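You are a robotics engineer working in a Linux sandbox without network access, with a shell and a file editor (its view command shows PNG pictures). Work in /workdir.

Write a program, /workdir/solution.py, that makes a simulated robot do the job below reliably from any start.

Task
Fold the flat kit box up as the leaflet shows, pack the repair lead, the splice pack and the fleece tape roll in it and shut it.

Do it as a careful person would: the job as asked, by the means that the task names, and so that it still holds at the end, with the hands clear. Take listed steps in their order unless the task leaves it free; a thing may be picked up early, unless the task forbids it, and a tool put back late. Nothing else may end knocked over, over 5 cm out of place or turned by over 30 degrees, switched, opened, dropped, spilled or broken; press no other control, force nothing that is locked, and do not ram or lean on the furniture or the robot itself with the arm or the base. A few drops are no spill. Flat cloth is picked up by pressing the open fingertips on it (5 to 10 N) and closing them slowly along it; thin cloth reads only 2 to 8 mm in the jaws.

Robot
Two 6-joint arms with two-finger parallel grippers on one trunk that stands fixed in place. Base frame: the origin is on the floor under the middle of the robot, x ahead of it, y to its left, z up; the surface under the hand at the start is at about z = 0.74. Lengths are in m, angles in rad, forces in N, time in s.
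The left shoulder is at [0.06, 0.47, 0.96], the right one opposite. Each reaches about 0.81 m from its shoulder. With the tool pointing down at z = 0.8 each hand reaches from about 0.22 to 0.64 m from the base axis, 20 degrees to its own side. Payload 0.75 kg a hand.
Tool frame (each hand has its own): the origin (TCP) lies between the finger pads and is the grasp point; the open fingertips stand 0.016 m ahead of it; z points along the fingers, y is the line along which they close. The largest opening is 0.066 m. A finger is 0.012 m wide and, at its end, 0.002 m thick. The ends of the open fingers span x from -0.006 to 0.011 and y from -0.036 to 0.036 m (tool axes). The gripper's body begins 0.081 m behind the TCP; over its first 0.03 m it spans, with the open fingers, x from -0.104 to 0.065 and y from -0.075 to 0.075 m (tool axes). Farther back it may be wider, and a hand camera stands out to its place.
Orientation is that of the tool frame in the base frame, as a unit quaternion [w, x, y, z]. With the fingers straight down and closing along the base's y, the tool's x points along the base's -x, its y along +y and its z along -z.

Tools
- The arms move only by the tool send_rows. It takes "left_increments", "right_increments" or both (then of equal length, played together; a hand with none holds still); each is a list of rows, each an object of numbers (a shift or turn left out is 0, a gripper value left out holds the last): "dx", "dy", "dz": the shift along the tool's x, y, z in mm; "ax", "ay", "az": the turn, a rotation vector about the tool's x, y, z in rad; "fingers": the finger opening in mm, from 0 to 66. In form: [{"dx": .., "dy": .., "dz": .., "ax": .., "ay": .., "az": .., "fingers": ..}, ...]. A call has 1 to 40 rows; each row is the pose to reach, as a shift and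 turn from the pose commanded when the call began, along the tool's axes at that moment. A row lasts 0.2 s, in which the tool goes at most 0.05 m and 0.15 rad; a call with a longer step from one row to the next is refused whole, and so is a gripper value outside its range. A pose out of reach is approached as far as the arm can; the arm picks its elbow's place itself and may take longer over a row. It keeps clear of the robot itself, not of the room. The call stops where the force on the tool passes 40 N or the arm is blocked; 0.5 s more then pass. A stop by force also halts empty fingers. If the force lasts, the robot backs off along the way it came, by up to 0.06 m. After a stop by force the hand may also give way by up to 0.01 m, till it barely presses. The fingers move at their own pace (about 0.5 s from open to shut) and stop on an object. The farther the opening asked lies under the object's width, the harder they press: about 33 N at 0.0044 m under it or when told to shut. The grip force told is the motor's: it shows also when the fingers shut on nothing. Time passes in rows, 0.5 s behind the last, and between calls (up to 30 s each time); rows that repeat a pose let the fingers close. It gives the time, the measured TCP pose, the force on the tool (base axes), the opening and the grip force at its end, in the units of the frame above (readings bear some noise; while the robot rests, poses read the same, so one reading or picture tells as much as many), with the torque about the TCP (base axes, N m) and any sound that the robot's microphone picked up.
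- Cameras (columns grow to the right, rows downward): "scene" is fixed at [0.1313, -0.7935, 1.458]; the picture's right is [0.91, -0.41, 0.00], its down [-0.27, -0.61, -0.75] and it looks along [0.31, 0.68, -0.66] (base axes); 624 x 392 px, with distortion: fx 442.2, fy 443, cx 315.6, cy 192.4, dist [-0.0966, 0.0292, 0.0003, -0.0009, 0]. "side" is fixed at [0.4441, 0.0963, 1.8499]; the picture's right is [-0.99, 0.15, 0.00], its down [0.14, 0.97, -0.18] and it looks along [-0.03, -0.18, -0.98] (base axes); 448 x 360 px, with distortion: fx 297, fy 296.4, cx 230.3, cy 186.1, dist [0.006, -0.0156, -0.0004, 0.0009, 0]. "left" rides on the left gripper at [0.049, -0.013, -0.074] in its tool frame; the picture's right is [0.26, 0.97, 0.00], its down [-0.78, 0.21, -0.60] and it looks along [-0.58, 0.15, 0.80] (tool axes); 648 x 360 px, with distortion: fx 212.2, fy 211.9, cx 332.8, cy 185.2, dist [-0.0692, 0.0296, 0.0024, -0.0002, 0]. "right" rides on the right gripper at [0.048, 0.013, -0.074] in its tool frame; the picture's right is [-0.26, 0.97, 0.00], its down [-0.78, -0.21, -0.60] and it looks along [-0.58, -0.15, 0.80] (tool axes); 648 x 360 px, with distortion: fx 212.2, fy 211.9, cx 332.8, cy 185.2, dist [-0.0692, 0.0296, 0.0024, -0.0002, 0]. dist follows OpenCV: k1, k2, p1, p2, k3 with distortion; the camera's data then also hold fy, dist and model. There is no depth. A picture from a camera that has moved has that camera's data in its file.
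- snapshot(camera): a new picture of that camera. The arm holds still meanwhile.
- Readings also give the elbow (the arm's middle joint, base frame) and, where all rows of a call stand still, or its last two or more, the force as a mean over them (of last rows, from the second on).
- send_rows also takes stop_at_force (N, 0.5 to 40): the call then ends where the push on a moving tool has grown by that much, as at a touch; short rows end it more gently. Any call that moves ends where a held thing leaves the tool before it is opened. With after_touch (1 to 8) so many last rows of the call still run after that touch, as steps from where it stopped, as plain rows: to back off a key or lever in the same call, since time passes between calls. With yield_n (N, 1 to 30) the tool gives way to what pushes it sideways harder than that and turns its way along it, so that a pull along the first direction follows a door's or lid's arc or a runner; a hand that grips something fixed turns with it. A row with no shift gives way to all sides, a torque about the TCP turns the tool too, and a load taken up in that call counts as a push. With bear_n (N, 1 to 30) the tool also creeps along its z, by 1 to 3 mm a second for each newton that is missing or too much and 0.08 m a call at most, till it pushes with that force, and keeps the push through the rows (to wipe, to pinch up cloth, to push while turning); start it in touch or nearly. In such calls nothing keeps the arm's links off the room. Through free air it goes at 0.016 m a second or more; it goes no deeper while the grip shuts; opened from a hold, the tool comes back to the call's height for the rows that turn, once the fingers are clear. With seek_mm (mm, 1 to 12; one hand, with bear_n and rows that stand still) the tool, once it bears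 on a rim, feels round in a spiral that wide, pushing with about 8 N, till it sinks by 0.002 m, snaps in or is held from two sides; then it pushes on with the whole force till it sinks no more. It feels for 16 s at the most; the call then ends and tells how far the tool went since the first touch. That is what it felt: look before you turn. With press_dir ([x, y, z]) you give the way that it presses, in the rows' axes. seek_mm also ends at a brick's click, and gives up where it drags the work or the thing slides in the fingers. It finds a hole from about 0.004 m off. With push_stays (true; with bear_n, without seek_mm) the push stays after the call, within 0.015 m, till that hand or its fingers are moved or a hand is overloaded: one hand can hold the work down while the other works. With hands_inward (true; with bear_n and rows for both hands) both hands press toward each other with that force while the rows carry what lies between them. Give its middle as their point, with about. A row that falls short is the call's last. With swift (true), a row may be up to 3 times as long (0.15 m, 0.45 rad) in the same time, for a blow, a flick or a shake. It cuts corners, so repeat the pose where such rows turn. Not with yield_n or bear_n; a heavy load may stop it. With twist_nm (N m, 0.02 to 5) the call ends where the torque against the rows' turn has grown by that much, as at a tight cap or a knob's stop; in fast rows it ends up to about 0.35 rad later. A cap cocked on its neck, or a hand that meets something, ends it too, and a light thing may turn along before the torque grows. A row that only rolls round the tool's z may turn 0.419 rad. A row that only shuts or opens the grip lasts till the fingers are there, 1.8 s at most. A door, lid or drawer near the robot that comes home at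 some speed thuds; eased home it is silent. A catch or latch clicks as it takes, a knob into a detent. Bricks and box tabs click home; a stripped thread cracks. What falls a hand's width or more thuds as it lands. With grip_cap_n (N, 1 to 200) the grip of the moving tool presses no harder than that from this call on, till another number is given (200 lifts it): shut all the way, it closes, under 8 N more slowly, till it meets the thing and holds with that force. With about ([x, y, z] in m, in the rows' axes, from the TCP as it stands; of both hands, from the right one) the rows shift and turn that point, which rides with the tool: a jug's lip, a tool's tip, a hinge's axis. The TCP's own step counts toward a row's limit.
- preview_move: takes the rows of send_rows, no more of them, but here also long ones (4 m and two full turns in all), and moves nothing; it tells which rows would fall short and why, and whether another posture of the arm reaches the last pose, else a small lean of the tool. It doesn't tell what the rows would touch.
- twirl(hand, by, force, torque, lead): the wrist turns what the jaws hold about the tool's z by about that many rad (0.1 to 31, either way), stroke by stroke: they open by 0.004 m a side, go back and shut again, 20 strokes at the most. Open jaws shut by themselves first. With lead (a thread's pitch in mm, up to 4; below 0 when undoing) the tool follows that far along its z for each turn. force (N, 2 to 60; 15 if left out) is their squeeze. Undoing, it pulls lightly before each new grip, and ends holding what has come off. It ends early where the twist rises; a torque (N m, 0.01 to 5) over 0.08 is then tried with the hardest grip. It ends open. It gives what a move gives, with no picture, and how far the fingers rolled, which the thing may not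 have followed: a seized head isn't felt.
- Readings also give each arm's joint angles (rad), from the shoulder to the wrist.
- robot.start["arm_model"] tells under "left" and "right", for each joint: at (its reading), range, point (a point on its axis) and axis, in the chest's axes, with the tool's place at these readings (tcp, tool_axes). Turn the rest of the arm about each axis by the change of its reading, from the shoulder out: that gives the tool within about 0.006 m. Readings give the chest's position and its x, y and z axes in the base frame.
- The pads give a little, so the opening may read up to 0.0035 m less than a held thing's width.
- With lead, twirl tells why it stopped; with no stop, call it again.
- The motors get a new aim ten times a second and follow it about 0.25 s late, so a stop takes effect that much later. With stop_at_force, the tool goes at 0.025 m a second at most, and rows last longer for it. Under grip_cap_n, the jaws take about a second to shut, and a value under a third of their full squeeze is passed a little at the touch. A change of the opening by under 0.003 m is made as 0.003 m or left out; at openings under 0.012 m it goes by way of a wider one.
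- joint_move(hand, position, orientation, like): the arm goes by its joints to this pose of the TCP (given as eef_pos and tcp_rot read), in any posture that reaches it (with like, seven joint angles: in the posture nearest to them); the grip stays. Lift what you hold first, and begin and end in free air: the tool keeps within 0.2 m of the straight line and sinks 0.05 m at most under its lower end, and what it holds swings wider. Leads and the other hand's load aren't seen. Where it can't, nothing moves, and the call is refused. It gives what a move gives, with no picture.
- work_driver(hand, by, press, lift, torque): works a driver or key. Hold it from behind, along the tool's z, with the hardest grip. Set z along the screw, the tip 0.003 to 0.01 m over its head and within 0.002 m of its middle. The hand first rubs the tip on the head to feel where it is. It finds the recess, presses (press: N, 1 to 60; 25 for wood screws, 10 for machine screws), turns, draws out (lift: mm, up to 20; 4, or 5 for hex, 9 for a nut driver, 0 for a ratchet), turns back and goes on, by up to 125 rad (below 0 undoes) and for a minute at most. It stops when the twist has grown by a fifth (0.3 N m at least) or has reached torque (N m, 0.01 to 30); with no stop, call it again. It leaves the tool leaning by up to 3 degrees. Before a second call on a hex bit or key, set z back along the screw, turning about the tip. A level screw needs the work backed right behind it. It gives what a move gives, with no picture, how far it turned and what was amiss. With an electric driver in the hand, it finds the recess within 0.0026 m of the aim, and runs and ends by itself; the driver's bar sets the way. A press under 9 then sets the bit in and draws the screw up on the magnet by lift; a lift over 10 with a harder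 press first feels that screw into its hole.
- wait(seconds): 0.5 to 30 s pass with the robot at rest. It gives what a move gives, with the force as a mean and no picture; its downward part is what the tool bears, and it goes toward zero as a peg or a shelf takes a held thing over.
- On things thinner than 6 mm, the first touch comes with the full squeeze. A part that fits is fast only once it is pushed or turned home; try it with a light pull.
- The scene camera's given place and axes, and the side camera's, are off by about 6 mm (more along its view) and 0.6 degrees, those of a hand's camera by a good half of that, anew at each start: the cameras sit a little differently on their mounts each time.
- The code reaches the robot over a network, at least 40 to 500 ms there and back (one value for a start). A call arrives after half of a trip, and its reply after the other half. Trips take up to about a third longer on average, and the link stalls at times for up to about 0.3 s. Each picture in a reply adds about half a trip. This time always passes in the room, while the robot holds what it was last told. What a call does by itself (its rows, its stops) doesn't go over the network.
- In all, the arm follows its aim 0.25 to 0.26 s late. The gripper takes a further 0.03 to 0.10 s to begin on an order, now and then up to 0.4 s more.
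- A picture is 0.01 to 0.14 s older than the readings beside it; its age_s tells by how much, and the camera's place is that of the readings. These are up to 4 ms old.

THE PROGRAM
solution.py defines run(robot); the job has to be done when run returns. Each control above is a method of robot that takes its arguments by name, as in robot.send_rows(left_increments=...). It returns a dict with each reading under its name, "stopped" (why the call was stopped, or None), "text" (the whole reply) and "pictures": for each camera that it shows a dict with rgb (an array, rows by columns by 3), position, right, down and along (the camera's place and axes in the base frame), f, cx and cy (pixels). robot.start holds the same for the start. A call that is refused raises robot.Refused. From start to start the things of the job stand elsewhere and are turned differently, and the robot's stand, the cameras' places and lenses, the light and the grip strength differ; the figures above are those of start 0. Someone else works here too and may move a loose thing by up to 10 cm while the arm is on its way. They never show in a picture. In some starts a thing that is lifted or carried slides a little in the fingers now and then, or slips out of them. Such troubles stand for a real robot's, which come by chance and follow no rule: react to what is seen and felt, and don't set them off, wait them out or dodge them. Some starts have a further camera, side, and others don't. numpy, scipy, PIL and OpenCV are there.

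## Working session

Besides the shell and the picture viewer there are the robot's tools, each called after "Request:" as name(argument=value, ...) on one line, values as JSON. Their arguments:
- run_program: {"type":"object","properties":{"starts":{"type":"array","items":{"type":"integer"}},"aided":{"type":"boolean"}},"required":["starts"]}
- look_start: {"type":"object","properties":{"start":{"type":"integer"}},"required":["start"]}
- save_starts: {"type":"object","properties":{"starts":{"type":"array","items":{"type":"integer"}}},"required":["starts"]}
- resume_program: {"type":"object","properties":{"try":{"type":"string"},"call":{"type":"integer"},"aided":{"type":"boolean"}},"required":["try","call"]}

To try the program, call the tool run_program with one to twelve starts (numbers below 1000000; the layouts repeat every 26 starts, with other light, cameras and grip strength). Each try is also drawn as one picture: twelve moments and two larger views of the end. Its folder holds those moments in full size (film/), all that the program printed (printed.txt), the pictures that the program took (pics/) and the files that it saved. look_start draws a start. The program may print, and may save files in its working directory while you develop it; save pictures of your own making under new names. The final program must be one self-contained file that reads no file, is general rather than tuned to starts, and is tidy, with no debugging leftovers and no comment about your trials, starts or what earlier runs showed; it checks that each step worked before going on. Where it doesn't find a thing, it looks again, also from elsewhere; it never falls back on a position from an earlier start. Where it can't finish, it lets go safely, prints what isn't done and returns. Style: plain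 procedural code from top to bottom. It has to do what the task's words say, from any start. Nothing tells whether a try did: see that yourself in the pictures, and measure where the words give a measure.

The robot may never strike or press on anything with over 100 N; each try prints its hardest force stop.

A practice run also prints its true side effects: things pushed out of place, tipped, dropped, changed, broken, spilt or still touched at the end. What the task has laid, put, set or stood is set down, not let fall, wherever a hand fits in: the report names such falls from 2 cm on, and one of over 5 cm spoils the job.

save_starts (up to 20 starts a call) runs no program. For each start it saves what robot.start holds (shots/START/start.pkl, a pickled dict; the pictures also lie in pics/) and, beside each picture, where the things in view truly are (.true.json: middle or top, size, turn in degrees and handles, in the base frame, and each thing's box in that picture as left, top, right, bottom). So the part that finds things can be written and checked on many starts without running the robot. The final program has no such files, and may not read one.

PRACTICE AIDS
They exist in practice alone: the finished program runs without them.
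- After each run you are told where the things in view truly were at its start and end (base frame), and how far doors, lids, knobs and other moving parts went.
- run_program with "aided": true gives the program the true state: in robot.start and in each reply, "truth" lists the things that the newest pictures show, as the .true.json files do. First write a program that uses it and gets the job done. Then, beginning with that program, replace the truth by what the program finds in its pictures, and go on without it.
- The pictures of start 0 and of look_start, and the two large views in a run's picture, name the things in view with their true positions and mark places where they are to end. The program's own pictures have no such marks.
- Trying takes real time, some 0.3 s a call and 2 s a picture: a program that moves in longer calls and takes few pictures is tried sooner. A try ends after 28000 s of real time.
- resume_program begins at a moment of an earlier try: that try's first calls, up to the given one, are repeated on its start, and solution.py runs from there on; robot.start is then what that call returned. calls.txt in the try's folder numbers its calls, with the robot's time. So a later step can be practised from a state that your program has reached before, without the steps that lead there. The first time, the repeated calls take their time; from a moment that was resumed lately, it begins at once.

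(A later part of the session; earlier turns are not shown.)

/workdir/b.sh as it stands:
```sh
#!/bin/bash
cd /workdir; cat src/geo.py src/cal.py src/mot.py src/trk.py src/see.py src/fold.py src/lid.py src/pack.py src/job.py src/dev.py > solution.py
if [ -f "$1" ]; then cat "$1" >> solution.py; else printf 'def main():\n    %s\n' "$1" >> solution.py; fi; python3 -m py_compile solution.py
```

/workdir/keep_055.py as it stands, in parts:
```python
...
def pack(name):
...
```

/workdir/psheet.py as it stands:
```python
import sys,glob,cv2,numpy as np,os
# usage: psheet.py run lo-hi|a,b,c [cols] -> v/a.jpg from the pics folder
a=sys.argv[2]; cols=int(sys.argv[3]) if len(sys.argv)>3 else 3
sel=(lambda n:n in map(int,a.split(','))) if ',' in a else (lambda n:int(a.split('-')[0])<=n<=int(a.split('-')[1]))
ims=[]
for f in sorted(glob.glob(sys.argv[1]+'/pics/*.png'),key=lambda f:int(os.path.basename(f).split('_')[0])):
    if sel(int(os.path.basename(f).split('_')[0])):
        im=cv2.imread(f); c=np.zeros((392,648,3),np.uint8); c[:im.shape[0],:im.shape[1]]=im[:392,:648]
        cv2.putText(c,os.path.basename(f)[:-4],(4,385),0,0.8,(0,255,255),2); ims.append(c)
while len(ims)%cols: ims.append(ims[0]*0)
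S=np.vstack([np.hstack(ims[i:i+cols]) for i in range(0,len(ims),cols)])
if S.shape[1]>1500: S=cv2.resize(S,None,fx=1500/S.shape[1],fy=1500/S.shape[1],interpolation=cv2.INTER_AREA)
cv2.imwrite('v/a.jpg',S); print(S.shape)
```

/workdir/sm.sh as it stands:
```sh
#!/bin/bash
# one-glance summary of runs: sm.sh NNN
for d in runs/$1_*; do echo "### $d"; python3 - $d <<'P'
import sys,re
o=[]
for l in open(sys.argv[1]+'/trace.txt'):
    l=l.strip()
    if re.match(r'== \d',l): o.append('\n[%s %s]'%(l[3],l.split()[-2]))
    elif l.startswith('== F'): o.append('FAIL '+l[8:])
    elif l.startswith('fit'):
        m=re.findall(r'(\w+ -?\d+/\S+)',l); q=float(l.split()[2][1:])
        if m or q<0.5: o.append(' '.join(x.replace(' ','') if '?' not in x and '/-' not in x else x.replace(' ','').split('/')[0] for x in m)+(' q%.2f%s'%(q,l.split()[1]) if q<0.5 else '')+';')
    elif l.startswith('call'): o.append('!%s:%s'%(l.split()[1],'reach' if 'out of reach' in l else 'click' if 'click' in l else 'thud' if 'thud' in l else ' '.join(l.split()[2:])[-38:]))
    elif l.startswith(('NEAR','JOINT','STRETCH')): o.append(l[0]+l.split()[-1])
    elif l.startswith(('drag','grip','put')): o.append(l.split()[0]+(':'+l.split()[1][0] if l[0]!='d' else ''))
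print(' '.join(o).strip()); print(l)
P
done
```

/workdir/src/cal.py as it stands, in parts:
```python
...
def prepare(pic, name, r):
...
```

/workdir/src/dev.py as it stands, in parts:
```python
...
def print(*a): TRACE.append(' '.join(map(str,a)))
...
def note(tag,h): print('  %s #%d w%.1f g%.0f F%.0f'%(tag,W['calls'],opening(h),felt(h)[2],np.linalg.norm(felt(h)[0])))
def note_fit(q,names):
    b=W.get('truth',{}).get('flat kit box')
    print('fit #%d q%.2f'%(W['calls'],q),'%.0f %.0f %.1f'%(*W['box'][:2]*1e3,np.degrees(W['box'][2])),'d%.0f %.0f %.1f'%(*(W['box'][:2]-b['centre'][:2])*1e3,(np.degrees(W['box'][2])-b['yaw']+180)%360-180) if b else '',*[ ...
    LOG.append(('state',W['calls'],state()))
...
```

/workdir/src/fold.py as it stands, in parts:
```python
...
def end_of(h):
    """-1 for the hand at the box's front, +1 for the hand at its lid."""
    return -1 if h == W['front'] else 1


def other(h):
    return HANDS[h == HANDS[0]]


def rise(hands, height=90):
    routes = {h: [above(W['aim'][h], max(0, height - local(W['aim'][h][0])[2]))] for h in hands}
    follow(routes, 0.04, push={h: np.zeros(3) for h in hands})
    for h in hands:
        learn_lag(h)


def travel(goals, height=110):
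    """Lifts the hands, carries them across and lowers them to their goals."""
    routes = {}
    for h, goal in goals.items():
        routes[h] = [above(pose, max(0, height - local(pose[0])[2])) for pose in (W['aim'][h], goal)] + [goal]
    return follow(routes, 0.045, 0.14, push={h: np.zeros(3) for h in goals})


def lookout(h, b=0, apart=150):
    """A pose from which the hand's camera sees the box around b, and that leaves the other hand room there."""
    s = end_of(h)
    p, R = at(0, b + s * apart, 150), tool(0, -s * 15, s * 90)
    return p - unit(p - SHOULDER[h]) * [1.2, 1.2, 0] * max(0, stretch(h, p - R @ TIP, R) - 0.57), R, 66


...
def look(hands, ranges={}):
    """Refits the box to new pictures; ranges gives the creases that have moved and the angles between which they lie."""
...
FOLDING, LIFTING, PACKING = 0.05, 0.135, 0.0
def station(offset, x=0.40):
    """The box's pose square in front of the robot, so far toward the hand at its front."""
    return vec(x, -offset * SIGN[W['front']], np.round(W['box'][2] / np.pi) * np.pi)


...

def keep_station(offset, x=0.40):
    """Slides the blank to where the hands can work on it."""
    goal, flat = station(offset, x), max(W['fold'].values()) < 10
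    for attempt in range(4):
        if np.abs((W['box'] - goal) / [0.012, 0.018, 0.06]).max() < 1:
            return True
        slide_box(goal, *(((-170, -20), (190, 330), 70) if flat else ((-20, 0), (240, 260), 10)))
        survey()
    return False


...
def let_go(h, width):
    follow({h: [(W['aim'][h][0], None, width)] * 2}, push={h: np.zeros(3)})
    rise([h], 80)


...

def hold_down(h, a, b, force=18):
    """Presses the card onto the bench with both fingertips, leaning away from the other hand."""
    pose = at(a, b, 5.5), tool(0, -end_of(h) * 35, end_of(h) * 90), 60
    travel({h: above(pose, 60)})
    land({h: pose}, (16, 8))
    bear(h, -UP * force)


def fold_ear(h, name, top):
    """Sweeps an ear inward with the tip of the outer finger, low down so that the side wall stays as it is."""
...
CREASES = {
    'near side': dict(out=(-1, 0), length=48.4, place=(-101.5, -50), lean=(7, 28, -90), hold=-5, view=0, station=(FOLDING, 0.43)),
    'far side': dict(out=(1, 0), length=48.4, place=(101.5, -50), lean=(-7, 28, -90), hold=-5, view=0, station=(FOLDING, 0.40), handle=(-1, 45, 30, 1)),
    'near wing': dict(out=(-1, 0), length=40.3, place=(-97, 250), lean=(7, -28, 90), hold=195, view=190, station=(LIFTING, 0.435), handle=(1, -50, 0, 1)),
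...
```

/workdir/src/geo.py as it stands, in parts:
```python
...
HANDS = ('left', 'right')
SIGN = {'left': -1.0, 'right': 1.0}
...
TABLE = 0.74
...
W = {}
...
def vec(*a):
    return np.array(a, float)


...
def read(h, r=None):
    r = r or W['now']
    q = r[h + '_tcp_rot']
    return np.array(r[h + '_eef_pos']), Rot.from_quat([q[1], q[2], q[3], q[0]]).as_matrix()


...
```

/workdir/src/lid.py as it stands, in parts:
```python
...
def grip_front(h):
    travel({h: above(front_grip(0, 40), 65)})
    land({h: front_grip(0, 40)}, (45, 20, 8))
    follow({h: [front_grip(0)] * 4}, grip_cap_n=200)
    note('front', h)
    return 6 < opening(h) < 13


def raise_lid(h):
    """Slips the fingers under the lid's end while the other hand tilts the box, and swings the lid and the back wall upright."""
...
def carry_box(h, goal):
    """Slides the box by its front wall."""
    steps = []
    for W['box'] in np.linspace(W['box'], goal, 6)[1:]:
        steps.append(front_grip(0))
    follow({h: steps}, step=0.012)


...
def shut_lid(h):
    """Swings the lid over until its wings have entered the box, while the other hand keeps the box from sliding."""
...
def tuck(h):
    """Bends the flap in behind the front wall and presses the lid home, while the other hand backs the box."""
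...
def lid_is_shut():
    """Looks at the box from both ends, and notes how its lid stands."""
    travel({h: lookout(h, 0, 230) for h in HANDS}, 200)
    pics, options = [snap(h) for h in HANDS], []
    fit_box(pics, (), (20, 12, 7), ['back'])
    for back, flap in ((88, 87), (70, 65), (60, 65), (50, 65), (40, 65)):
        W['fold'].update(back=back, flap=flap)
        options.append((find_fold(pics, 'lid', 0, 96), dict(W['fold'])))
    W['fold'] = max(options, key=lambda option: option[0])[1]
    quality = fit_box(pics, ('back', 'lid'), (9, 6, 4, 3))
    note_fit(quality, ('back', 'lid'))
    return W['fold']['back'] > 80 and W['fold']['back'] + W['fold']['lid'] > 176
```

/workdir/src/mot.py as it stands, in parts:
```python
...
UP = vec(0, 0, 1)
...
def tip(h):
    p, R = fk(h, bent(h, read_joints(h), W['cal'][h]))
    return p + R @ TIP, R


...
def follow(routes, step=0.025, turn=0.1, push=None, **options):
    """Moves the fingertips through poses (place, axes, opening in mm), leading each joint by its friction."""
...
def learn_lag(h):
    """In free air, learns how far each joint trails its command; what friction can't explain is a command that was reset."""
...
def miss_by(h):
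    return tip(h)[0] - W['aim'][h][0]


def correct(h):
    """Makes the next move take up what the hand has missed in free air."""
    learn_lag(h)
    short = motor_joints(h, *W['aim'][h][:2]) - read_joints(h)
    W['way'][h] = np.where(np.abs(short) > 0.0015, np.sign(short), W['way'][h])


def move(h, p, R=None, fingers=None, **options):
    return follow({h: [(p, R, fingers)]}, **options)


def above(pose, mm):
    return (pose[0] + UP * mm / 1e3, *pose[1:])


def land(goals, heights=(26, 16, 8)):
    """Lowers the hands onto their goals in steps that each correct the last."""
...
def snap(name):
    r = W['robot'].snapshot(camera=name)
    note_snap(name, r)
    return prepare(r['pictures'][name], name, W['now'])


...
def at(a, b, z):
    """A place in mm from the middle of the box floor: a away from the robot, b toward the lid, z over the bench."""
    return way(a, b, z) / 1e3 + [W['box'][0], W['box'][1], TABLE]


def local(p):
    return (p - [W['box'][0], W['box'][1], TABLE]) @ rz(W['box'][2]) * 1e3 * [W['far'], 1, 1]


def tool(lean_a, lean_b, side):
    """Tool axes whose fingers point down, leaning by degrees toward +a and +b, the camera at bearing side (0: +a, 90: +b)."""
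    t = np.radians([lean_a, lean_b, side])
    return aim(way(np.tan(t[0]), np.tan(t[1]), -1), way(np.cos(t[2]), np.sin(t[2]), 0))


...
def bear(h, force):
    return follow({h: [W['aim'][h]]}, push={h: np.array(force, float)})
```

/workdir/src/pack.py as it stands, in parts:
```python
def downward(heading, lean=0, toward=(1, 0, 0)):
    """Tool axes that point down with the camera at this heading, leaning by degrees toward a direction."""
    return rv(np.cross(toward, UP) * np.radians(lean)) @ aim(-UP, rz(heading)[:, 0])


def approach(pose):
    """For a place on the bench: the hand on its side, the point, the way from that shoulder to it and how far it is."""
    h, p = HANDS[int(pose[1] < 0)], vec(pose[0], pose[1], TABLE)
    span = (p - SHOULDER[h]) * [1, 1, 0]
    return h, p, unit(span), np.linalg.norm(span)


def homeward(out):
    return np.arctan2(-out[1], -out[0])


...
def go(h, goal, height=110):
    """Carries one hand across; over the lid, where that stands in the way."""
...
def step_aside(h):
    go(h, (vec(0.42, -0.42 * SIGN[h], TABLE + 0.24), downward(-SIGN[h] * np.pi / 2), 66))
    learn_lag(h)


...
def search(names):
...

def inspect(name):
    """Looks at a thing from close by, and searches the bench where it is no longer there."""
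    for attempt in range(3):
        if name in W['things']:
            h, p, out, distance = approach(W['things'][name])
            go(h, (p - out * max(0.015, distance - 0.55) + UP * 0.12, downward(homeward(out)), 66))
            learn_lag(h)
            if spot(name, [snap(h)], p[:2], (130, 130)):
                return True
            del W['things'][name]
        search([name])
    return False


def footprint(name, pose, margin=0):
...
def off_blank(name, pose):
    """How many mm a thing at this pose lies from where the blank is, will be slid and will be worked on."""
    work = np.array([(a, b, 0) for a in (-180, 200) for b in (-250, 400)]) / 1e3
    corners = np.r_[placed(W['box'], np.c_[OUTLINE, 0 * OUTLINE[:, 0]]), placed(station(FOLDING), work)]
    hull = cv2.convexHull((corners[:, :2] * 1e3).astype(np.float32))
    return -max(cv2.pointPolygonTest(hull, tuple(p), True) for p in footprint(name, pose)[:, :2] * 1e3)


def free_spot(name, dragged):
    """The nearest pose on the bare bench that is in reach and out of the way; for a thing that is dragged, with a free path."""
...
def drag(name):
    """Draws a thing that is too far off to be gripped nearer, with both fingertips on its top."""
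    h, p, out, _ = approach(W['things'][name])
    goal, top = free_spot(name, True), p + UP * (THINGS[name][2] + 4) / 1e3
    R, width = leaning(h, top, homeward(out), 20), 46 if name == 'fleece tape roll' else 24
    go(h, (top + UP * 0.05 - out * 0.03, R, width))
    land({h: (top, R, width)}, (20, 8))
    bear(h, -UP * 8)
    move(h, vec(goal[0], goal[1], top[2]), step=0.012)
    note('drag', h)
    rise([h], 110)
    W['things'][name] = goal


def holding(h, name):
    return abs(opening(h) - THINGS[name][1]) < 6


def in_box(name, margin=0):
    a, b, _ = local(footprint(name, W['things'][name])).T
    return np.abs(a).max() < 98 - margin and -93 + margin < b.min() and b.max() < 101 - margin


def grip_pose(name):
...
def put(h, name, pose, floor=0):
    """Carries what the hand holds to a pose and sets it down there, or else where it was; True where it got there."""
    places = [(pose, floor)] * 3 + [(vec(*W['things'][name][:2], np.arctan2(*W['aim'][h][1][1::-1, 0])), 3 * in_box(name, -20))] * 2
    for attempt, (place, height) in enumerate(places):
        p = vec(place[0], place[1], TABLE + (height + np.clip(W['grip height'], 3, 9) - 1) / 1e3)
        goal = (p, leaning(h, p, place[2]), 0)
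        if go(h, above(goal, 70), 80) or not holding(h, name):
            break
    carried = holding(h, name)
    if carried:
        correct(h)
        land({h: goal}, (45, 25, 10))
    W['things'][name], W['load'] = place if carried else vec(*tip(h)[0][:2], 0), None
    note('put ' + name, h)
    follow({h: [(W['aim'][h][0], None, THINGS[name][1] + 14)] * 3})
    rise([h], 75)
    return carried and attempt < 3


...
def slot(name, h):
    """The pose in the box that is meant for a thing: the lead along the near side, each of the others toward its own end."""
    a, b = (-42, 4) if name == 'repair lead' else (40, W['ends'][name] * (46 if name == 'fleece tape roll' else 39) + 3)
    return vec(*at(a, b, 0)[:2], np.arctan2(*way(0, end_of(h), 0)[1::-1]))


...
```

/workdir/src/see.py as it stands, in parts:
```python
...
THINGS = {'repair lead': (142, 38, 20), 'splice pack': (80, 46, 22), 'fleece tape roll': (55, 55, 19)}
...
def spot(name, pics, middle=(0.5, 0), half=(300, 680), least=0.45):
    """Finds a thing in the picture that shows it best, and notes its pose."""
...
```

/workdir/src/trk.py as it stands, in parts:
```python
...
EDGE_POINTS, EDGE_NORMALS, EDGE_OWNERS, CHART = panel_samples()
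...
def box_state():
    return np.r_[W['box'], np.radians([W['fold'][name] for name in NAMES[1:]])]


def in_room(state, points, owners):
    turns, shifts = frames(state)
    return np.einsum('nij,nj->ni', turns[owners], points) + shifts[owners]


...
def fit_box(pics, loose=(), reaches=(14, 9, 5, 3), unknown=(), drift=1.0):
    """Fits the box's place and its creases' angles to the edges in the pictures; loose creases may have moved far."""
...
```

```bash
cd /workdir && ./sm.sh 067 | cut -c1-330 | grep -v "^\[0\|^\[6\|^\[7\|^== end" | head -70
```

```text
### runs/067_start11
[1 #16] grip:f put:f grip:s put:s 
[2 #92] !110:ed in row 6 (left hand): force at 40 N nesi8; nesi22; N175 N176 nesi85/85 nefrea-8 nebaea-7; fasi22; fasi91/89 fafrea-23 fabaea-20; 
[3 #242] nesi83 fasi81/80 nefrea83/82 fafrea89/86; nesi86 fasi91 nebaea85/92 fabaea86/93; 
[4 #305] fr41/39; !362:click 
[5 #370] newi22; !408:ed in row 2 (left hand): force at 40 N newi19/22; newi95/95; fawi22; fawi99/98; fl23/24; fl63/64; 
[8 #660] ba37; ba80/88 li96/94;
### runs/067_start12
[1 #16] 
[2 #45] nesi17; nesi85 nefrea-9 nebaea-10; fasi22; fasi94/94 fafrea-39 fabaea-38; 
[3 #153] nesi82 fasi85/84 nefrea85/84 fafrea91/88; nesi85 fasi93 nebaea85/93 fabaea92/96; 
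[4 #216] fr41/40; !288:click 
[5 #296] newi19; newi95/94; fawi22; fawi95/94; fl21/23; fl66/64; 
[8 #563] ba37; N583 ba83/88 li94/94;
### runs/067_start14
[1 #16] grip:r put:r grip:s put:s 
[2 #104] nesi13; nesi24; J178 J179 J180 J181 N188 nesi89/87 nefrea-13 nebaea-12; N203 fasi21; fasi88/88 fafrea-14 fabaea-14; 
[3 #254] nesi82 fasi81/80 nefrea84/83 fafrea86/85; nesi88 fasi88/88 nebaea86/94 fabaea87/94; 
[4 #317] fr39/39; !375:click 
[5 #383] newi16; newi93/92; fawi21; fawi92/92; fl21/23; fl62/61; 
[8 #662] ba39; ba86/88 li92/94;
### runs/067_start15
[1 #16] 
[2 #45] nesi10; nesi23; N126 N127 N128 N129 nesi87/87 nefrea-12 nebaea-12; fasi24; fasi87/87 fafrea-13 fabaea-12; 
[3 #195] nesi84 fasi81/80 nefrea83/82 fafrea86/85; nesi88 fasi87 nebaea87/92 fabaea87/93; 
[4 #258] fr41/40; !316:click 
[5 #324] newi20; !373:ed in row 2 (left hand): force at 40 N newi19/21; newi94/94; fawi20; fawi101/100; fl21/23; fl63/62; 
[8 #643] ba38; ba82/88 li95/94;
### runs/067_start16
[1 #16] grip:f put:f 
[2 #63] nesi10; nesi20; J145 nesi86/86 nefrea-10 nebaea-9; fasi23; fasi89/88 fafrea-15 fabaea-15; 
[3 #218] nesi83 fasi81/80 nefrea83/83 fafrea91/87; nesi87 fasi89 nebaea93/94 fabaea86/92; 
[4 #281] fr40/39; !339:click 
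[5 #347] newi23; newi94/95; fawi25; fawi96/96; fl24/25; fl64/61; 
[8 #614] ba35; N634 ba86/88 li91/94;
### runs/067_start18
[1 #16] !37:ed in row 6 (left hand): force at 43 N !38:ed in row 3 (left hand): force at 47 N grip:r grip:r put:r grip:s put:s 
[2 #113] nesi9; !179:ed in row 1 (left hand): force at 40 N nesi19; J195 N199 N200 N201 N202 nesi89/87 nefrea-14 nebaea-13; fasi22; fasi91/92 fafrea-34 fabaea-32; 
[3 #268] nesi84 fasi83/82 nefrea80/80 fafrea90/88; nesi88 fasi93 nebaea84/90 fabaea90/97; 
[4 #331] fr39/38; !389:click 
[5 #397] newi19; newi93/93; fawi22; fawi98/97; fl20/23; fl63/63; 
[8 #665] ba35; ba86/88 li92/94;
### runs/067_start19
[1 #16] grip:f put:f grip:s put:s 
[2 #104] nesi0; nesi6; nesi19; N220 N221 nesi87/86 nefrea-10 nebaea-9; fasi23; fasi94/94 fafrea-39 fabaea-37; 
[3 #287] nesi81 fasi84/84 nefrea84/82 fafrea90/87; nesi87 fasi93 nebaea86/92 fabaea89/96; 
[4 #350] fr41/39; !415:click 
[5 #423] newi22; newi92/92; fawi20; fawi99/98; fl24/24; fl66/63; 
[8 #702] ba37; ba83/88 li95/94;
### runs/067_start22
[1 #16] grip:s put:s 
[2 #63] nesi22; J97 J98 J99 J100 nesi87 nefrea-13 nebaea-12; N122 fasi23; fasi88/88 fafrea-15 fabaea-13; 
[3 #173] nesi81 fasi80 nefrea86/84 fafrea87/85; nesi87 fasi88 nebaea85/92 fabaea86/92; 
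[4 #236] fr39/38; !301:click 
[5 #309] newi19; newi96/94; fawi20; fawi96/96; fl22/23; fl65/63; 
[8 #566] ba37; ba83/88 li95/94;
```

```bash
cd /workdir && cat an_p.py; for s in 12 19 14 16; do grep -n "fasi\|fa.*si" runs/067_start$s/trace.txt | head -3; done; sed -n '/^def sweep/,/^def crease_up/p' src/fold.py
```

```text
import pickle,sys
for f in ('geo','cal','mot','trk'): exec(open('src/%s.py'%f).read())
L=pickle.load(open(sys.argv[1]+'/log.pkl','rb')); h=sys.argv[2]; lo,hi=map(int,sys.argv[3].split('-')); o=[float(x) for x in sys.argv[4].split(',')]
for e in L:
    if e[0]=='snap': W.update(e[7])
    if e[0]=='state': W.update(e[2])
    if e[0]=='move' and lo<=e[4]<=hi:
        W['now']=r=e[2]; p,R=tip(h); out=way(*o,0); y=R[:,1]*np.sign(R[:,1]@out); w=r[h+'_grip_width']; F=np.array(r[h+'_wrist_force'])
        print(e[4],'in',local(p-y*w/2).round(1),'out',local(p+y*w/2).round(1),'tilt %.1f w%.1f g%.0f'%(np.degrees(np.arcsin(y[2])),w*1e3,r[h+'_grasp_force']),'Fout %.0f Fz %.0f |F| %.0f M %.2f'%(F@out,F[2],np.linalg.norm(F),np.array(r[h+'_moment'])@np.cross(out,UP)))
25:fit #126 q0.72 407 51 180.1 d-1 -4 -0.9 fasi 22/0?
28:fit #152 q0.77 401 47 180.9 d-1 -3 -0.1 fasi 94/94 fafrea -39/-38 fabaea -38/-38
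34:fit #179 q0.76 396 44 180.8 d-1 -2 -0.2 nesi 82/0? fasi 85/84 nefrea 85/84 fafrea 91/88
55:fit #260 q0.71 408 46 179.6 d-0 3 0.6 fasi 23/0?
58:fit #286 q0.75 402 42 180.2 d-1 3 0.2 fasi 94/94 fafrea -39/-38 fabaea -37/-38
63:fit #313 q0.76 397 36 180.4 d-0 3 0.4 nesi 81/86? fasi 84/84 nefrea 84/82 fafrea 90/87
53:fit #227 q0.70 406 51 179.8 d-10 9 0.8 fasi 21/0?
56:fit #253 q0.73 403 48 180.4 d-10 9 0.4 fasi 88/88 fafrea -14/-14 fabaea -14/-14
62:fit #280 q0.73 398 45 180.4 d-10 10 0.4 nesi 82/87? fasi 81/80 nefrea 84/83 fafrea 86/85
41:fit #191 q0.72 403 54 180.6 d-0 2 0.6 fasi 23/0?
45:fit #217 q0.75 398 49 181.3 d-1 2 0.3 fasi 89/88 fafrea -15/-14 fabaea -15/-14
51:fit #244 q0.75 395 46 181.3 d-1 2 0.3 nesi 83/86? fasi 81/80 nefrea 83/83 fafrea 91/87
def sweep(h, name, top):
    """Takes a raised flap's edge with the inside of one finger, and carries it over to the angle top."""
    crease, start = CREASES[name], W['fold'][name]
    out, length, (a, b) = way(*crease['out'], 0), crease['length'], crease['place']
    R = tool(*crease['lean'])

    def pose(angle, r, lower=0):
        c, s = np.cos(np.radians(angle)), np.sin(np.radians(angle))
        return by_finger(at(a, b, max(1.5 + r * s - 1.5 * c - lower, 0.5) + 5 * abs(R[2, 0])) + out * (r * c + 1.5 * s) / 1e3, R, out, 66)

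    def normal(angle):
        return UP * np.cos(np.radians(angle)) - out * np.sin(np.radians(angle))
    first = pose(start, length, 15)
    clear = (first[0] + out * (0.008 + start / 1e4), R, 66)
    travel({h: above(clear, 45)}, 80)
    land({h: clear}, (20, 9))
    if start < 55:
        follow({h: [first]}, step=0.004, push={h: -out * 8})
        follow({h: [pose(t, length, 12) for t in np.arange(start, 55, 6)]}, step=0.008, push={h: UP * 2 - out * 8})
        note('lift %s' % peek(other(h)), h)
    for low, high in ((55, 80), (80, 110), (110, 140), (140, 180)):
        angles = np.linspace(low, min(high, top), 5)[1:]
        if low < top and start < high:
            follow({h: [pose(t, length - 12) for t in angles]}, step=0.008, push={h: normal(angles.mean()) * 4})
    press_home(h, normal(top))
    note('top %s' % peek(other(h)), h)
    pause(10)
    back = [pose(t, length - 12) for t in np.arange(top - 15, top * 0.6 - 25, -15)]
    follow({h: back + [(back[-1][0] + out * 0.012, R, 66)]}, push={h: np.zeros(3)})
    rise([h], 70)


def crease_up(h, name, top, enough):
```

```bash
cd /workdir && python3 an_p.py runs/067_start12 left 139-147 1,0 | cut -c1-130; echo; python3 an_p.py runs/067_start19 left 273-281 1,0| cut -c1-130; echo;  python3 an_p.py runs/067_start14 left 240-248 1,0| cut -c1-130; echo; python3 an_p.py runs/067_start16 left 204-212 1,0| cut -c1-130; echo; python3 an_p.py runs/067_start11 left 403-412 1,0| cut -c1-130;  python3 an_p.py runs/067_start12 left 325-337 1,0| cut -c1-130
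```

```text
139 in [ 38.3 -51.9  42.6] out [103.8 -51.3  33.6] tilt -7.8 w66.1 g1 Fout 23 Fz -11 |F| 29 M -0.22
140 in [ 22.3 -54.1  44.5] out [ 87.8 -53.8  36. ] tilt -7.4 w66.1 g1 Fout 22 Fz -8 |F| 26 M -0.16
141 in [  8.7 -54.2  38.4] out [ 74.3 -54.1  30.4] tilt -6.9 w66.1 g1 Fout 20 Fz -5 |F| 22 M -0.07
142 in [  7.3 -53.2  36.7] out [ 72.7 -53.1  29.2] tilt -6.5 w65.8 g1 Fout 13 Fz 10 |F| 16 M 0.17
143 in [  5.7 -54.1  34.1] out [ 71.3 -53.9  26.5] tilt -6.6 w66.1 g1 Fout 11 Fz 16 |F| 19 M 0.27
144 in [  4.7 -54.6  33.4] out [ 70.4 -54.1  25.8] tilt -6.6 w66.1 g2 Fout 9 Fz 15 |F| 18 M 0.49
145 in [  3.3 -54.2  32.4] out [ 68.9 -53.5  24.6] tilt -6.8 w66.1 g1 Fout 2 Fz 15 |F| 15 M 0.92
147 in [ 58.2 -50.7  45.9] out [123.2 -50.6  37.8] tilt -7.1 w65.5 g0 Fout -17 Fz 3 |F| 20 M 0.23

273 in [ 41.7 -51.4  42. ] out [107.2 -51.   33.4] tilt -7.4 w66.1 g0 Fout 25 Fz -8 |F| 29 M -0.19
274 in [ 24.9 -53.7  42.7] out [ 90.4 -53.1  34.5] tilt -7.1 w66.1 g0 Fout 24 Fz -6 |F| 27 M -0.07
275 in [ 12.4 -54.6  37.9] out [ 78.1 -54.2  30.5] tilt -6.4 w66.1 g0 Fout 21 Fz -3 |F| 23 M -0.03
276 in [ 10.2 -53.5  35.8] out [ 76.  -53.6  28.8] tilt -6.1 w66.1 g0 Fout 6 Fz 8 |F| 11 M 0.34
277 in [  9.3 -54.1  34.8] out [ 75.  -53.6  27.7] tilt -6.1 w66.1 g0 Fout 10 Fz 13 |F| 17 M 0.85
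278 in [  7.3 -54.2  33.3] out [ 73.  -53.3  26. ] tilt -6.3 w66.1 g0 Fout 14 Fz 13 |F| 19 M 0.72
279 in [  6.9 -54.7  32.4] out [ 72.6 -53.4  25.3] tilt -6.2 w66.1 g0 Fout 10 Fz 12 |F| 16 M 1.00
281 in [ 57.9 -50.6  48.3] out [123.5 -50.4  40.1] tilt -7.1 w66.1 g0 Fout -19 Fz 3 |F| 22 M 0.25

240 in [ 43.5 -50.3  42.3] out [108.9 -49.9  34.1] tilt -7.2 w66.0 g1 Fout 23 Fz -8 |F| 27 M -0.18
241 in [ 27.  -52.8  42.3] out [ 92.6 -52.5  34.8] tilt -6.6 w66.0 g1 Fout 23 Fz -7 |F| 26 M -0.05
242 in [ 12.9 -53.   37.4] out [ 78.5 -52.7  30. ] tilt -6.4 w66.0 g1 Fout 21 Fz -3 |F| 23 M -0.01
243 in [ 11.3 -53.1  34.7] out [ 76.9 -53.1  27.9] tilt -5.9 w66.0 g1 Fout 13 Fz 6 |F| 15 M 0.26
244 in [  9.7 -53.3  32.8] out [ 75.4 -52.9  26. ] tilt -5.9 w66.0 g0 Fout 8 Fz 6 |F| 11 M 0.81
245 in [  8.7 -54.1  32.2] out [ 74.4 -53.   25.5] tilt -5.8 w66.0 g1 Fout 17 Fz 8 |F| 21 M 0.55
246 in [  7.6 -55.   31.1] out [ 73.2 -53.8  24.1] tilt -6.0 w66.0 g1 Fout 14 Fz 10 |F| 18 M 0.81
248 in [ 56.7 -50.9  46.2] out [121.9 -50.7  37.6] tilt -7.5 w65.8 g0 Fout -18 Fz 3 |F| 21 M 0.24

204 in [ 43.1 -49.8  44.4] out [108.5 -49.6  35.7] tilt -7.6 w66.0 g0 Fout 23 Fz -10 |F| 28 M -0.25
205 in [ 27.2 -51.4  45.1] out [ 92.8 -51.5  37.3] tilt -6.8 w66.0 g0 Fout 22 Fz -7 |F| 26 M -0.14
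206 in [ 14.3 -50.9  39. ] out [ 79.9 -50.8  31.6] tilt -6.4 w66.0 g0 Fout 19 Fz -4 |F| 21 M -0.07
207 in [ 11.7 -50.4  34.3] out [ 77.3 -50.6  27.4] tilt -6.0 w66.0 g0 Fout 15 Fz 8 |F| 18 M 0.09
208 in [ 11.  -50.8  34. ] out [ 76.6 -50.7  27.1] tilt -6.0 w66.0 g0 Fout 10 Fz 9 |F| 13 M 0.54
209 in [  8.2 -51.2  32.1] out [ 73.9 -50.5  25. ] tilt -6.2 w66.0 g1 Fout 18 Fz 9 |F| 21 M 0.06
210 in [  8.2 -51.   32.3] out [ 73.8 -50.2  25.2] tilt -6.2 w66.0 g0 Fout 13 Fz 10 |F| 16 M 0.76
212 in [ 57.3 -49.9  48. ] out [122.8 -49.6  39.8] tilt -7.1 w66.0 g0 Fout -17 Fz 3 |F| 20 M 0.16

403 in [-34.   37.9 150.2] out [ 32.  37. 150.] tilt -0.2 w66.0 g0 Fout 12 Fz -2 |F| 16 M -0.12
404 in [-18.7 191.9  65.2] out [ 41.3 191.1  65. ] tilt -0.2 w60.0 g0 Fout 3 Fz 3 |F| 5 M -0.17
405 in [-18.8 192.   23.6] out [ 41.2 191.2  23.3] tilt -0.2 w60.0 g0 Fout -11 Fz 5 |F| 18 M -0.11
406 in [-17.2 194.5  12.7] out [ 42.8 194.1  12.6] tilt -0.1 w60.0 g0 Fout -14 Fz 6 |F| 21 M -0.15
407 in [-18.4 196.3   5.4] out [ 41.6 196.4   5.5] tilt 0.2 w60.0 g0 Fout -13 Fz 6 |F| 22 M -0.24
408 in [-18.8 195.6   5.3] out [ 41.2 196.    5.8] tilt 0.5 w60.0 g0 Fout 5 Fz 0 |F| 8 M 0.06
409 in [-18.6 195.7   5.3] out [ 41.4 196.1   5.9] tilt 0.5 w60.0 g0 Fout 3 Fz 0 |F| 6 M -0.04
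410 in [-18.6 195.7   5.3] out [ 41.4 196.1   5.9] tilt 0.5 w60.0 g0 Fout 3 Fz -0 |F| 4 M -0.03
411 in [-18.6 195.7   5.3] out [ 41.4 196.1   5.9] tilt 0.5 w60.0 g0 Fout 2 Fz -1 |F| 4 M -0.02
412 in [-18.6 195.7   5.3] out [ 41.4 196.1   5.9] tilt 0.5 w60.0 g0 Fout 3 Fz -0 |F| 5 M -0.05
325 in [ 87.  -50.   78.9] out [116.9 -50.   78.7] tilt -0.3 w29.9 g0 Fout 1 Fz -8 |F| 8 M 0.22
326 in [-36.1  40.2 149.8] out [ 30.   40.3 150.2] tilt 0.3 w66.1 g0 Fout 14 Fz -3 |F| 18 M -0.14
329 in [-38.3  40.7 150.2] out [ 27.8  40.4 150.6] tilt 0.3 w66.1 g0 Fout 11 Fz -3 |F| 14 M -0.02
330 in [-21.5 196.5  64. ] out [ 38.5 196.8  64.3] tilt 0.3 w60.0 g0 Fout 3 Fz 5 |F| 6 M -0.12
331 in [-21.3 196.1  20.5] out [ 38.7 196.6  20.9] tilt 0.4 w60.0 g0 Fout -12 Fz 6 |F| 19 M -0.19
332 in [-17.7 196.3  13.9] out [ 42.3 196.4  14.1] tilt 0.2 w60.0 g0 Fout -13 Fz 5 |F| 19 M -0.20
333 in [-16.6 195.5   6.4] out [ 43.4 195.4   6.5] tilt 0.1 w60.0 g0 Fout -17 Fz 5 |F| 24 M 0.10
334 in [-16.9 195.4   5.8] out [ 43.1 195.4   5.8] tilt -0.0 w60.0 g0 Fout 2 Fz 20 |F| 21 M 0.56
335 in [-17.3 195.2   5.7] out [ 42.7 195.3   5.6] tilt -0.0 w60.0 g0 Fout 6 Fz 21 |F| 23 M 0.41
336 in [-17.3 195.2   5.7] out [ 42.7 195.3   5.6] tilt -0.0 w60.0 g0 Fout 4 Fz 21 |F| 22 M 0.41
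337 in [-17.1 194.9   5.5] out [ 42.9 195.1   5.5] tilt 0.0 w60.0 g0 Fout 5 Fz 22 |F| 24 M 0.44
```

```bash
cd /workdir && ./sm.sh 067 | grep "^\[6\|^\[7" | cut -c1-200; ./sm.sh 062 | grep "^\[6" | cut -c1-200; cat src/job.py | sed -n 28,140p; ls runs/068_start108/pics/*.png | tail -2; python3 psheet.py runs/068_start108 686-800 2
```

```text
[6 #559] ba38 li-2; 
[7 #593] grip:r put:r grip:s put:s grip:f put:f 
[6 #462] ba38 li-3; 
[7 #496] grip:r put:r grip:s put:s grip:f put:f 
[6 #539] ba40 li-5; 
[7 #573] grip:r put:r grip:s put:s grip:f put:f grip:s put:s 
[6 #512] ba39 li-4; 
[7 #546] grip:r put:r grip:s put:s grip:f put:f grip:s put:s 
[6 #513] ba35 li-0; 
[7 #547] grip:r put:r grip:s put:s grip:f put:f 
[6 #564] ba36 li-1; 
[7 #598] grip:r put:r grip:s put:s  q0.48#641; grip:f put:f 
[6 #601] ba38 li-3; 
[7 #635] grip:r put:r grip:s put:s grip:f put:f 
[6 #465] ba38 li-3; 
[7 #499] grip:r put:r grip:s put:s grip:f put:f 
[6 #541] ba41 li-6; 
[6 #579] ba37 li-1; 
[6 #596] ba38 li-4; 
[6 #610] ba37 li-2; 
[6 #563] ba34 li1; 
[6 #611] ba37 li-1; 

def make_room():
    search(list(THINGS))
    clear_way(False)
    survey()
    return keep_station(FOLDING, 0.43) and clear_way(True)


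def fold_sides():
    survey()
    return crease_up(W['front'], 'near side', 144, 78) and crease_up(W['front'], 'far side', 151, 78)


def fold_ears():
    for h, end in ((W['front'], ' front ear'), (W['back'], ' back ear')):
        for attempt in range(4):
            open_ears = [side + end for side in ('near', 'far') if W['fold'][side + end] < 68]
            if not open_ears:
                break
            if attempt == 3:
                return False
            keep_station(FOLDING)
            travel({h: lookout(h, 0, 260)})
            hold_down(other(h), 0, -end_of(h) * 40)
            for name in open_ears:
                fold_ear(h, name, 140 if h == W['front'] else 152)
            if h == W['back']:
                right_side(h, 1)
                right_side(h, -1)
            travel({h: lookout(h, 0, 200)}, 70)
            survey({'near side': (60, 96), 'far side': (60, 96), **dict.fromkeys(open_ears, (-30, 104))})
    return True


def fold_front():
    h = W['front']
    for attempt in range(4):
        keep_station(FOLDING)
        if W['fold']['front'] > 25:
            break
        raise_front(h)
        survey({'front': (0, 70)})
    travel({h: lookout(h, 0, 260)}, 130)
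    if W['fold']['front'] <= 25 or not grip_wall(other(h), -1, 45):
        return False
    stand_front(h)
    roll_front(h)
    locked = lock_front(h)
    for hand in HANDS:
        move(hand, W['aim'][hand][0], None, 30, push={hand: np.zeros(3)})
    rise(HANDS)
    W['fold'].update({'front': 90, 'top': 82, 'inner': 98, 'near side': 90, 'far side': 90, 'near front ear': 90, 'far front ear': 90})
    survey()
    return locked


def fold_lid_flaps():
    h = W['back']
    return crease_up(h, 'near wing', 153, 85) and crease_up(h, 'far wing', 153, 85) and crease_up(h, 'flap', 105, 50)


def lift_lid():
    h, holder = W['back'], W['front']
    for attempt in range(3):
        keep_station(FOLDING)
        raised = raise_lid(h)
        follow({h: [(at(0, 440, 170), None, None)]})
        step_aside(h)
        if raised:
            carry_box(holder, station(PACKING))
        move(holder, *front_grip(0, 36))
        travel({holder: lookout(holder)})
        look([holder], {'back': (0, 60), 'lid': (-6, 50)})
        if W['fold']['back'] > 25:
            return True
    return False


def pack_things():
    tape_end = 1 if local(approach(W['things'].get('fleece tape roll', (0.4, -0.4)))[1])[1] > 0 else -1
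    W['ends'], done = {'fleece tape roll': tape_end, 'splice pack': -tape_end}, []
    for attempt in range(12):
        name = next(name for name in THINGS if name not in done)
        for h in HANDS:
            if name not in W['things'] or h != approach(W['things'][name])[0]:
                step_aside(h)
        h = pick(name)
        if not h:
            return False
        step_aside(other(h))
        look([other(h)])
        put(h, name, slot(name, h), 3)
        done = packed(h)
        if len(done) == len(THINGS):
            return True
    return False


def shut_box():
    h, holder = W['back'], W['front']
    for attempt in range(4):
        if W['fold']['back'] + W['fold']['lid'] < 150:
            step_aside(h)
            travel({holder: lookout(holder)})
            look([holder], {'back': (20, 90)})
            if not grip_front(holder):
                let_go(holder, 36)
                continue
            shut_lid(h)
        tuck(holder)
        if lid_is_shut():
            return True
    return False
runs/068_start108/pics/694_left.png
runs/068_start108/pics/695_right.png
(392, 1296, 3)
```

View /workdir/v/a.jpg

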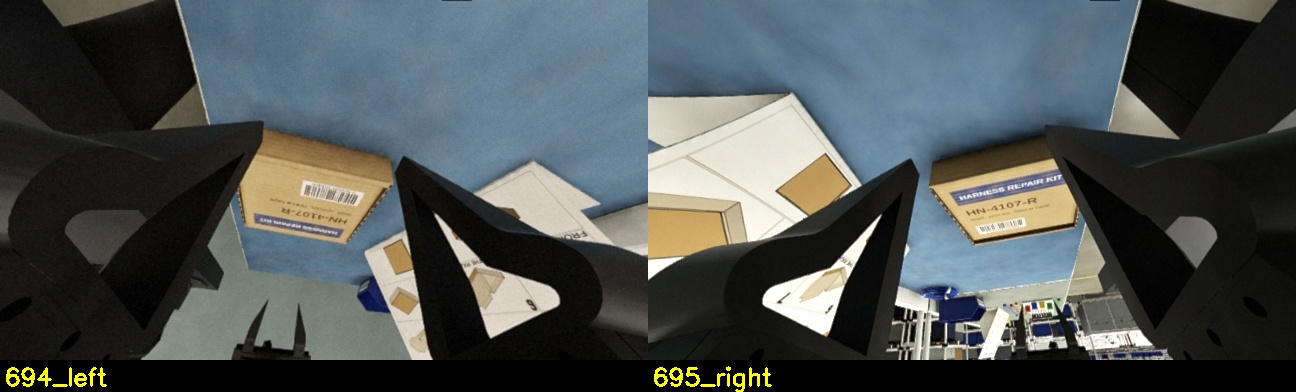

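```bash
cd /workdir && cp -r src src_068 && python3 - <<'E'
import re
def sub(f,a,b,n=1):
    t=open('src/'+f).read(); assert t.count(a)>=1,(f,a); open('src/'+f,'w').write(t.replace(a,b) if n==0 else t.replace(a,b,n))
def fn(f,name,new):
    t=open('src/'+f).read()
    m=re.search(r'^def %s\(.*?(?=^\S|\Z)'%name,t,re.S|re.M) if False else re.search(r'^def %s\([^\n]*\n(?:(?:    [^\n]*)?\n)*'%name,t,re.M)
    open('src/'+f,'w').write(t[:m.start()]+(new.strip('\n')+'\n\n\n' if new else '')+t[m.end():])
fn('pack.py','inspect','''
def inspect(name):
    """Looks at a thing from close by, and searches the bench where it is no longer there."""
    for attempt in range(3):
        if name not in W['things'] and not search([name]):
            return False
        h, p, out, distance = approach(W['things'][name])
        go(h, (p - out * max(0.015, distance - 0.55) + UP * (0.24 if crowded(name) else 0.12), downward(homeward(out)), 66))
        learn_lag(h)
        if spot(name, [snap(h)], p[:2], (130, 130)):
            return True
        del W['things'][name]
    return False
''')
fn('pack.py','pick','''
def crowded(name):
    """Whether the box's raised parts leave the hand no room to take a thing from the bench."""
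    p, R, _ = grip_pose(name)
    edges = in_room(box_state(), EDGE_POINTS, EDGE_OWNERS)
    x, y, z = ((edges[edges[:, 2] > TABLE + 0.015] - p) @ R).T * 1e3
    fingers = (np.abs(x) < 35) & (np.abs(y) < 55)
    body = (z < -60) & ((np.abs(x) < 40) & (np.abs(y) < 88) | (np.abs(x + 27) < 100) & (np.abs(y) < 45))
    return not in_box(name, -20) and (fingers | body).any()


def pick(name):
    """Takes a thing up by its sides, or else draws it into reach; gives the hand that holds it, or None."""
    h, p, _, distance = approach(W['things'][name])
    if distance > 0.6 and not in_box(name, -20):
        return drag(name)
    first = grip_pose(name)
    follow({h: [above(first, 75), above(first, 50)]}, 0.04, 0.14)
    correct(h)
    if spot(name, [snap(h)], p[:2], (20, 20)) and np.linalg.norm(W['things'][name][:2] - p[:2]) < 0.012:
        grip = grip_pose(name)
        if land({h: grip}, (36, 25)) and miss_by(h)[2] < 0.007:
            follow({h: [(*grip[:2], 0)] * 5}, grip_cap_n=20)
            note('grip ' + name, h)
            W['load'], W['grip height'] = name, local(tip(h)[0])[2] - 3 * in_box(name, -20)
            if holding(h, name) and move(h, grip[0] + UP * 0.025, step=0.01) and holding(h, name):
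                return h
            W['load'] = None
            move(h, *grip)
    let_go(h, 66)
    return None
''')
sub('pack.py','''    """Carries what the hand holds to a pose and sets it down there, or else where it was; True where it got there."""''','''    """Carries what the hand holds to a pose and sets it down there, or else where it was."""''')
sub('pack.py','''    for attempt, (place, height) in enumerate(places):''','''    for place, height in places:''')
sub('pack.py','''    return carried and attempt < 3
''','')
fn('pack.py','clear_way','''
def set_aside(name):
    h = pick(name) if inspect(name) else None
    if h:
        pose = free_spot(name, False)
        put(h, name, vec(pose[0], pose[1], np.pi + pose[2] * SIGN[h]))
        inspect(name)


def clear_way(far_too):
    """Sets aside the things that lie in the way, and draws near those that are out of reach."""
    for attempt in range(15):
        distances = {name: approach(pose)[3] for name, pose in W['things'].items()}
        names = [name for name, pose in W['things'].items()
                 if (off_blank(name, pose) < 15 and distances[name] <= 0.6) or (far_too and distances[name] > 0.575)]
        if not names:
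            return True
        set_aside(min(names, key=distances.get))
    return False
''')
sub('pack.py','''    rise([h], 110)
    W['things'][name] = goal
''','''    rise([h], 110)
    W['things'][name] = goal
    inspect(name)
''')
sub('pack.py',"(40, W['ends'][name] * (46 if name == 'fleece tape roll' else 39) + 3)","(40, W['ends'][name] * (47 if name == 'fleece tape roll' else 37) + 4)")
fn('pack.py','packed','''
def packed(name):
    return name in W['things'] and in_box(name, 6)


def check_box(h, last):
    """Looks into the box from the hand's end, and notes where the last thing put and those at that end lie."""
    go(h, (at(0, end_of(h) * 60, 140), tool(0, 0, end_of(h) * 90), 66))
    learn_lag(h)
    look([h])
    pic = snap(h)
    for name, pose in list(W['things'].items()):
        if name == last or in_box(name, -20) and local(approach(pose)[1])[1] * end_of(h) > -15:
            if not spot(name, [pic], pose[:2], (60, 60), 0.4):
                del W['things'][name]


def shift_box(offset):
    """Slides the open box to a station by its front wall."""
    h = W['front']
    step_aside(other(h))
    for attempt in range(4):
        travel({h: lookout(h)})
        look([h], {'back': (0, 80), 'lid': (-6, 50)})
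        if stands_at(station(offset)):
            return True
        if grip_front(h):
            carry_box(h, station(offset))
        let_go(h, 36)
    return False
''')
sub('fold.py','''def keep_station(offset, x=0.40):''','''def stands_at(goal):
    return np.abs((W['box'] - goal) / [0.012, 0.018, 0.06]).max() < 1


def keep_station(offset, x=0.40):''')
sub('fold.py','''        if np.abs((W['box'] - goal) / [0.012, 0.018, 0.06]).max() < 1:''','''        if stands_at(goal):''')
fn('fold.py','hold_down','''
def hold_down(h, a, b, force=18):
    """Presses the card onto the bench with both fingertips, leaning away from the other hand."""
    pose = at(a, b, 5.5), tool(0, -end_of(h) * 35, end_of(h) * 90), 60
    travel({h: above(pose, 60)})
    for push in (force, force - 3, force - 6):
        if land({h: pose}, (16, 8)) and bear(h, -UP * push / 2) and bear(h, -UP * push):
            break
''')
sub('fold.py',"lean=(7, 28, -90), hold=-5","lean=(7, 28, -90), hold=5")
sub('fold.py',"lean=(-7, 28, -90), hold=-5","lean=(-7, 28, -90), hold=5")
fn('job.py','lift_lid','''
def lift_lid():
    h, holder = W['back'], W['front']
    for attempt in range(3):
        keep_station(FOLDING)
        raised = raise_lid(h)
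        follow({h: [(at(0, 440, 170), None, None)]})
        step_aside(h)
        if raised:
            carry_box(holder, station(PACKING))
        let_go(holder, 36)
        shift_box(PACKING)
        if W['fold']['back'] > 25:
            return True
    return False
''')
fn('job.py','pack_things','''
def pack_things():
    tape_end = 1 if local(approach(W['things'].get('fleece tape roll', (0.4, -0.4)))[1])[1] > 0 else -1
    W['ends'] = {'fleece tape roll': tape_end, 'splice pack': -tape_end}
    for attempt in range(20):
        name = next((name for name in THINGS if not packed(name)), None)
        if not name:
            return True
        for h in HANDS:
            if name not in W['things'] or h != approach(W['things'][name])[0]:
                step_aside(h)
        if not inspect(name) or crowded(name):
            shift_box(LIFTING)
            set_aside(name)
            shift_box(PACKING)
            if name not in W['things']:
                return False
            continue
        h = None if packed(name) else pick(name)
        if h:
            step_aside(other(h))
            look([other(h)])
            put(h, name, slot(name, h), 3)
            check_box(h, name)
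    return False
''')
fn('job.py','shut_box','''
def shut_box():
    h, holder = W['back'], W['front']
    for attempt in range(5):
        if W['fold']['back'] + W['fold']['lid'] < 150:
            shift_box(PACKING)
            if W['fold']['back'] < 20 and not lift_lid():
                return False
            if not grip_front(holder):
                let_go(holder, 36)
                continue
            shut_lid(h)
        tuck(holder)
        if lid_is_shut():
            return True
    return False
''')
sub('lid.py','''    quality = fit_box(pics, ('back', 'lid'), (9, 6, 4, 3))
    note_fit(quality, ('back', 'lid'))
''','''    quality = fit_box(pics, ('back', 'lid'), (9, 6, 4, 3))
    note_fit(quality, ('back', 'lid'))
    if any(spot(name, pics, W['box'][:2], (140, 140)) for name in ('repair lead', 'fleece tape roll')):
        W['fold'].update(back=40, lid=0, flap=65)
''')
E
tail -15 src/lid.py
cat > an_e.py <<'E'
import pickle,sys,glob
for f in ('geo','cal','mot','trk','see'): exec(open('src/%s.py'%f).read())
def note_spot(n,s,p): print('%s %.2f'%(n[:3],s),end=' ')
for d in sorted(glob.glob(sys.argv[1])):
    L=[e for e in pickle.load(open(d+'/log.pkl','rb')) if e[0]=='snap' and e[1] in HANDS]
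    for E in (L[-2:],L[-3:-2]):
        W.update(E[-1][7]); pics=[prepare(e[2],e[1],e[3]) for e in E]
        for n in THINGS: spot(n,pics,W['box'][:2],(140,140))
        print(' | ',end='')
    print(d)
E
python3 an_e.py 'runs/067*'; python3 an_e.py 'runs/062_start[12]'
```

```text
def lid_is_shut():
    """Looks at the box from both ends, and notes how its lid stands."""
    travel({h: lookout(h, 0, 230) for h in HANDS}, 200)
    pics, options = [snap(h) for h in HANDS], []
    fit_box(pics, (), (20, 12, 7), ['back'])
    for back, flap in ((88, 87), (70, 65), (60, 65), (50, 65), (40, 65)):
        W['fold'].update(back=back, flap=flap)
        options.append((find_fold(pics, 'lid', 0, 96), dict(W['fold'])))
    W['fold'] = max(options, key=lambda option: option[0])[1]
    quality = fit_box(pics, ('back', 'lid'), (9, 6, 4, 3))
    note_fit(quality, ('back', 'lid'))
    if any(spot(name, pics, W['box'][:2], (140, 140)) for name in ('repair lead', 'fleece tape roll')):
        W['fold'].update(back=40, lid=0, flap=65)
    return W['fold']['back'] > 80 and W['fold']['back'] + W['fold']['lid'] > 176
rep 0.20 spl 0.68 fle 0.24  | rep 0.64 spl 0.76 fle 0.54  | runs/067_start11
rep 0.20 spl 0.67 fle 0.18  | rep 0.77 spl 0.74 fle 0.43  | runs/067_start12
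rep 0.22 spl 0.69 fle 0.22  | rep 0.80 spl 0.70 fle 0.50  | runs/067_start14
rep 0.21 spl 0.67 fle 0.25  | rep 0.85 spl 0.64 fle 0.47  | runs/067_start15
rep 0.19 spl 0.67 fle 0.22  | rep 0.63 spl 0.75 fle 0.55  | runs/067_start16
rep 0.19 spl 0.69 fle 0.23  | rep 0.69 spl 0.74 fle 0.53  | runs/067_start18
rep 0.23 spl 0.65 fle 0.19  | rep 0.72 spl 0.75 fle 0.37  | runs/067_start19
rep 0.21 spl 0.67 fle 0.24  | rep 0.73 spl 0.72 fle 0.42  | runs/067_start22
rep 0.19 spl 0.68 fle 0.21  | rep 0.80 spl 0.74 fle 0.55  | runs/062_start1
rep 0.18 spl 0.69 fle 0.18  | rep 0.73 spl 0.78 fle 0.27  | runs/062_start2
```

```bash
cd /workdir && python3 - <<'E'
t=open('src/pack.py').read(); t=t.replace("            W['load'] = None\n            move(h, *grip)\n","            W['load'] = None\n"); open('src/pack.py','w').write(t)
E
./b.sh 'quiet(); steps(0,8)'
```

```text
(no output)
```

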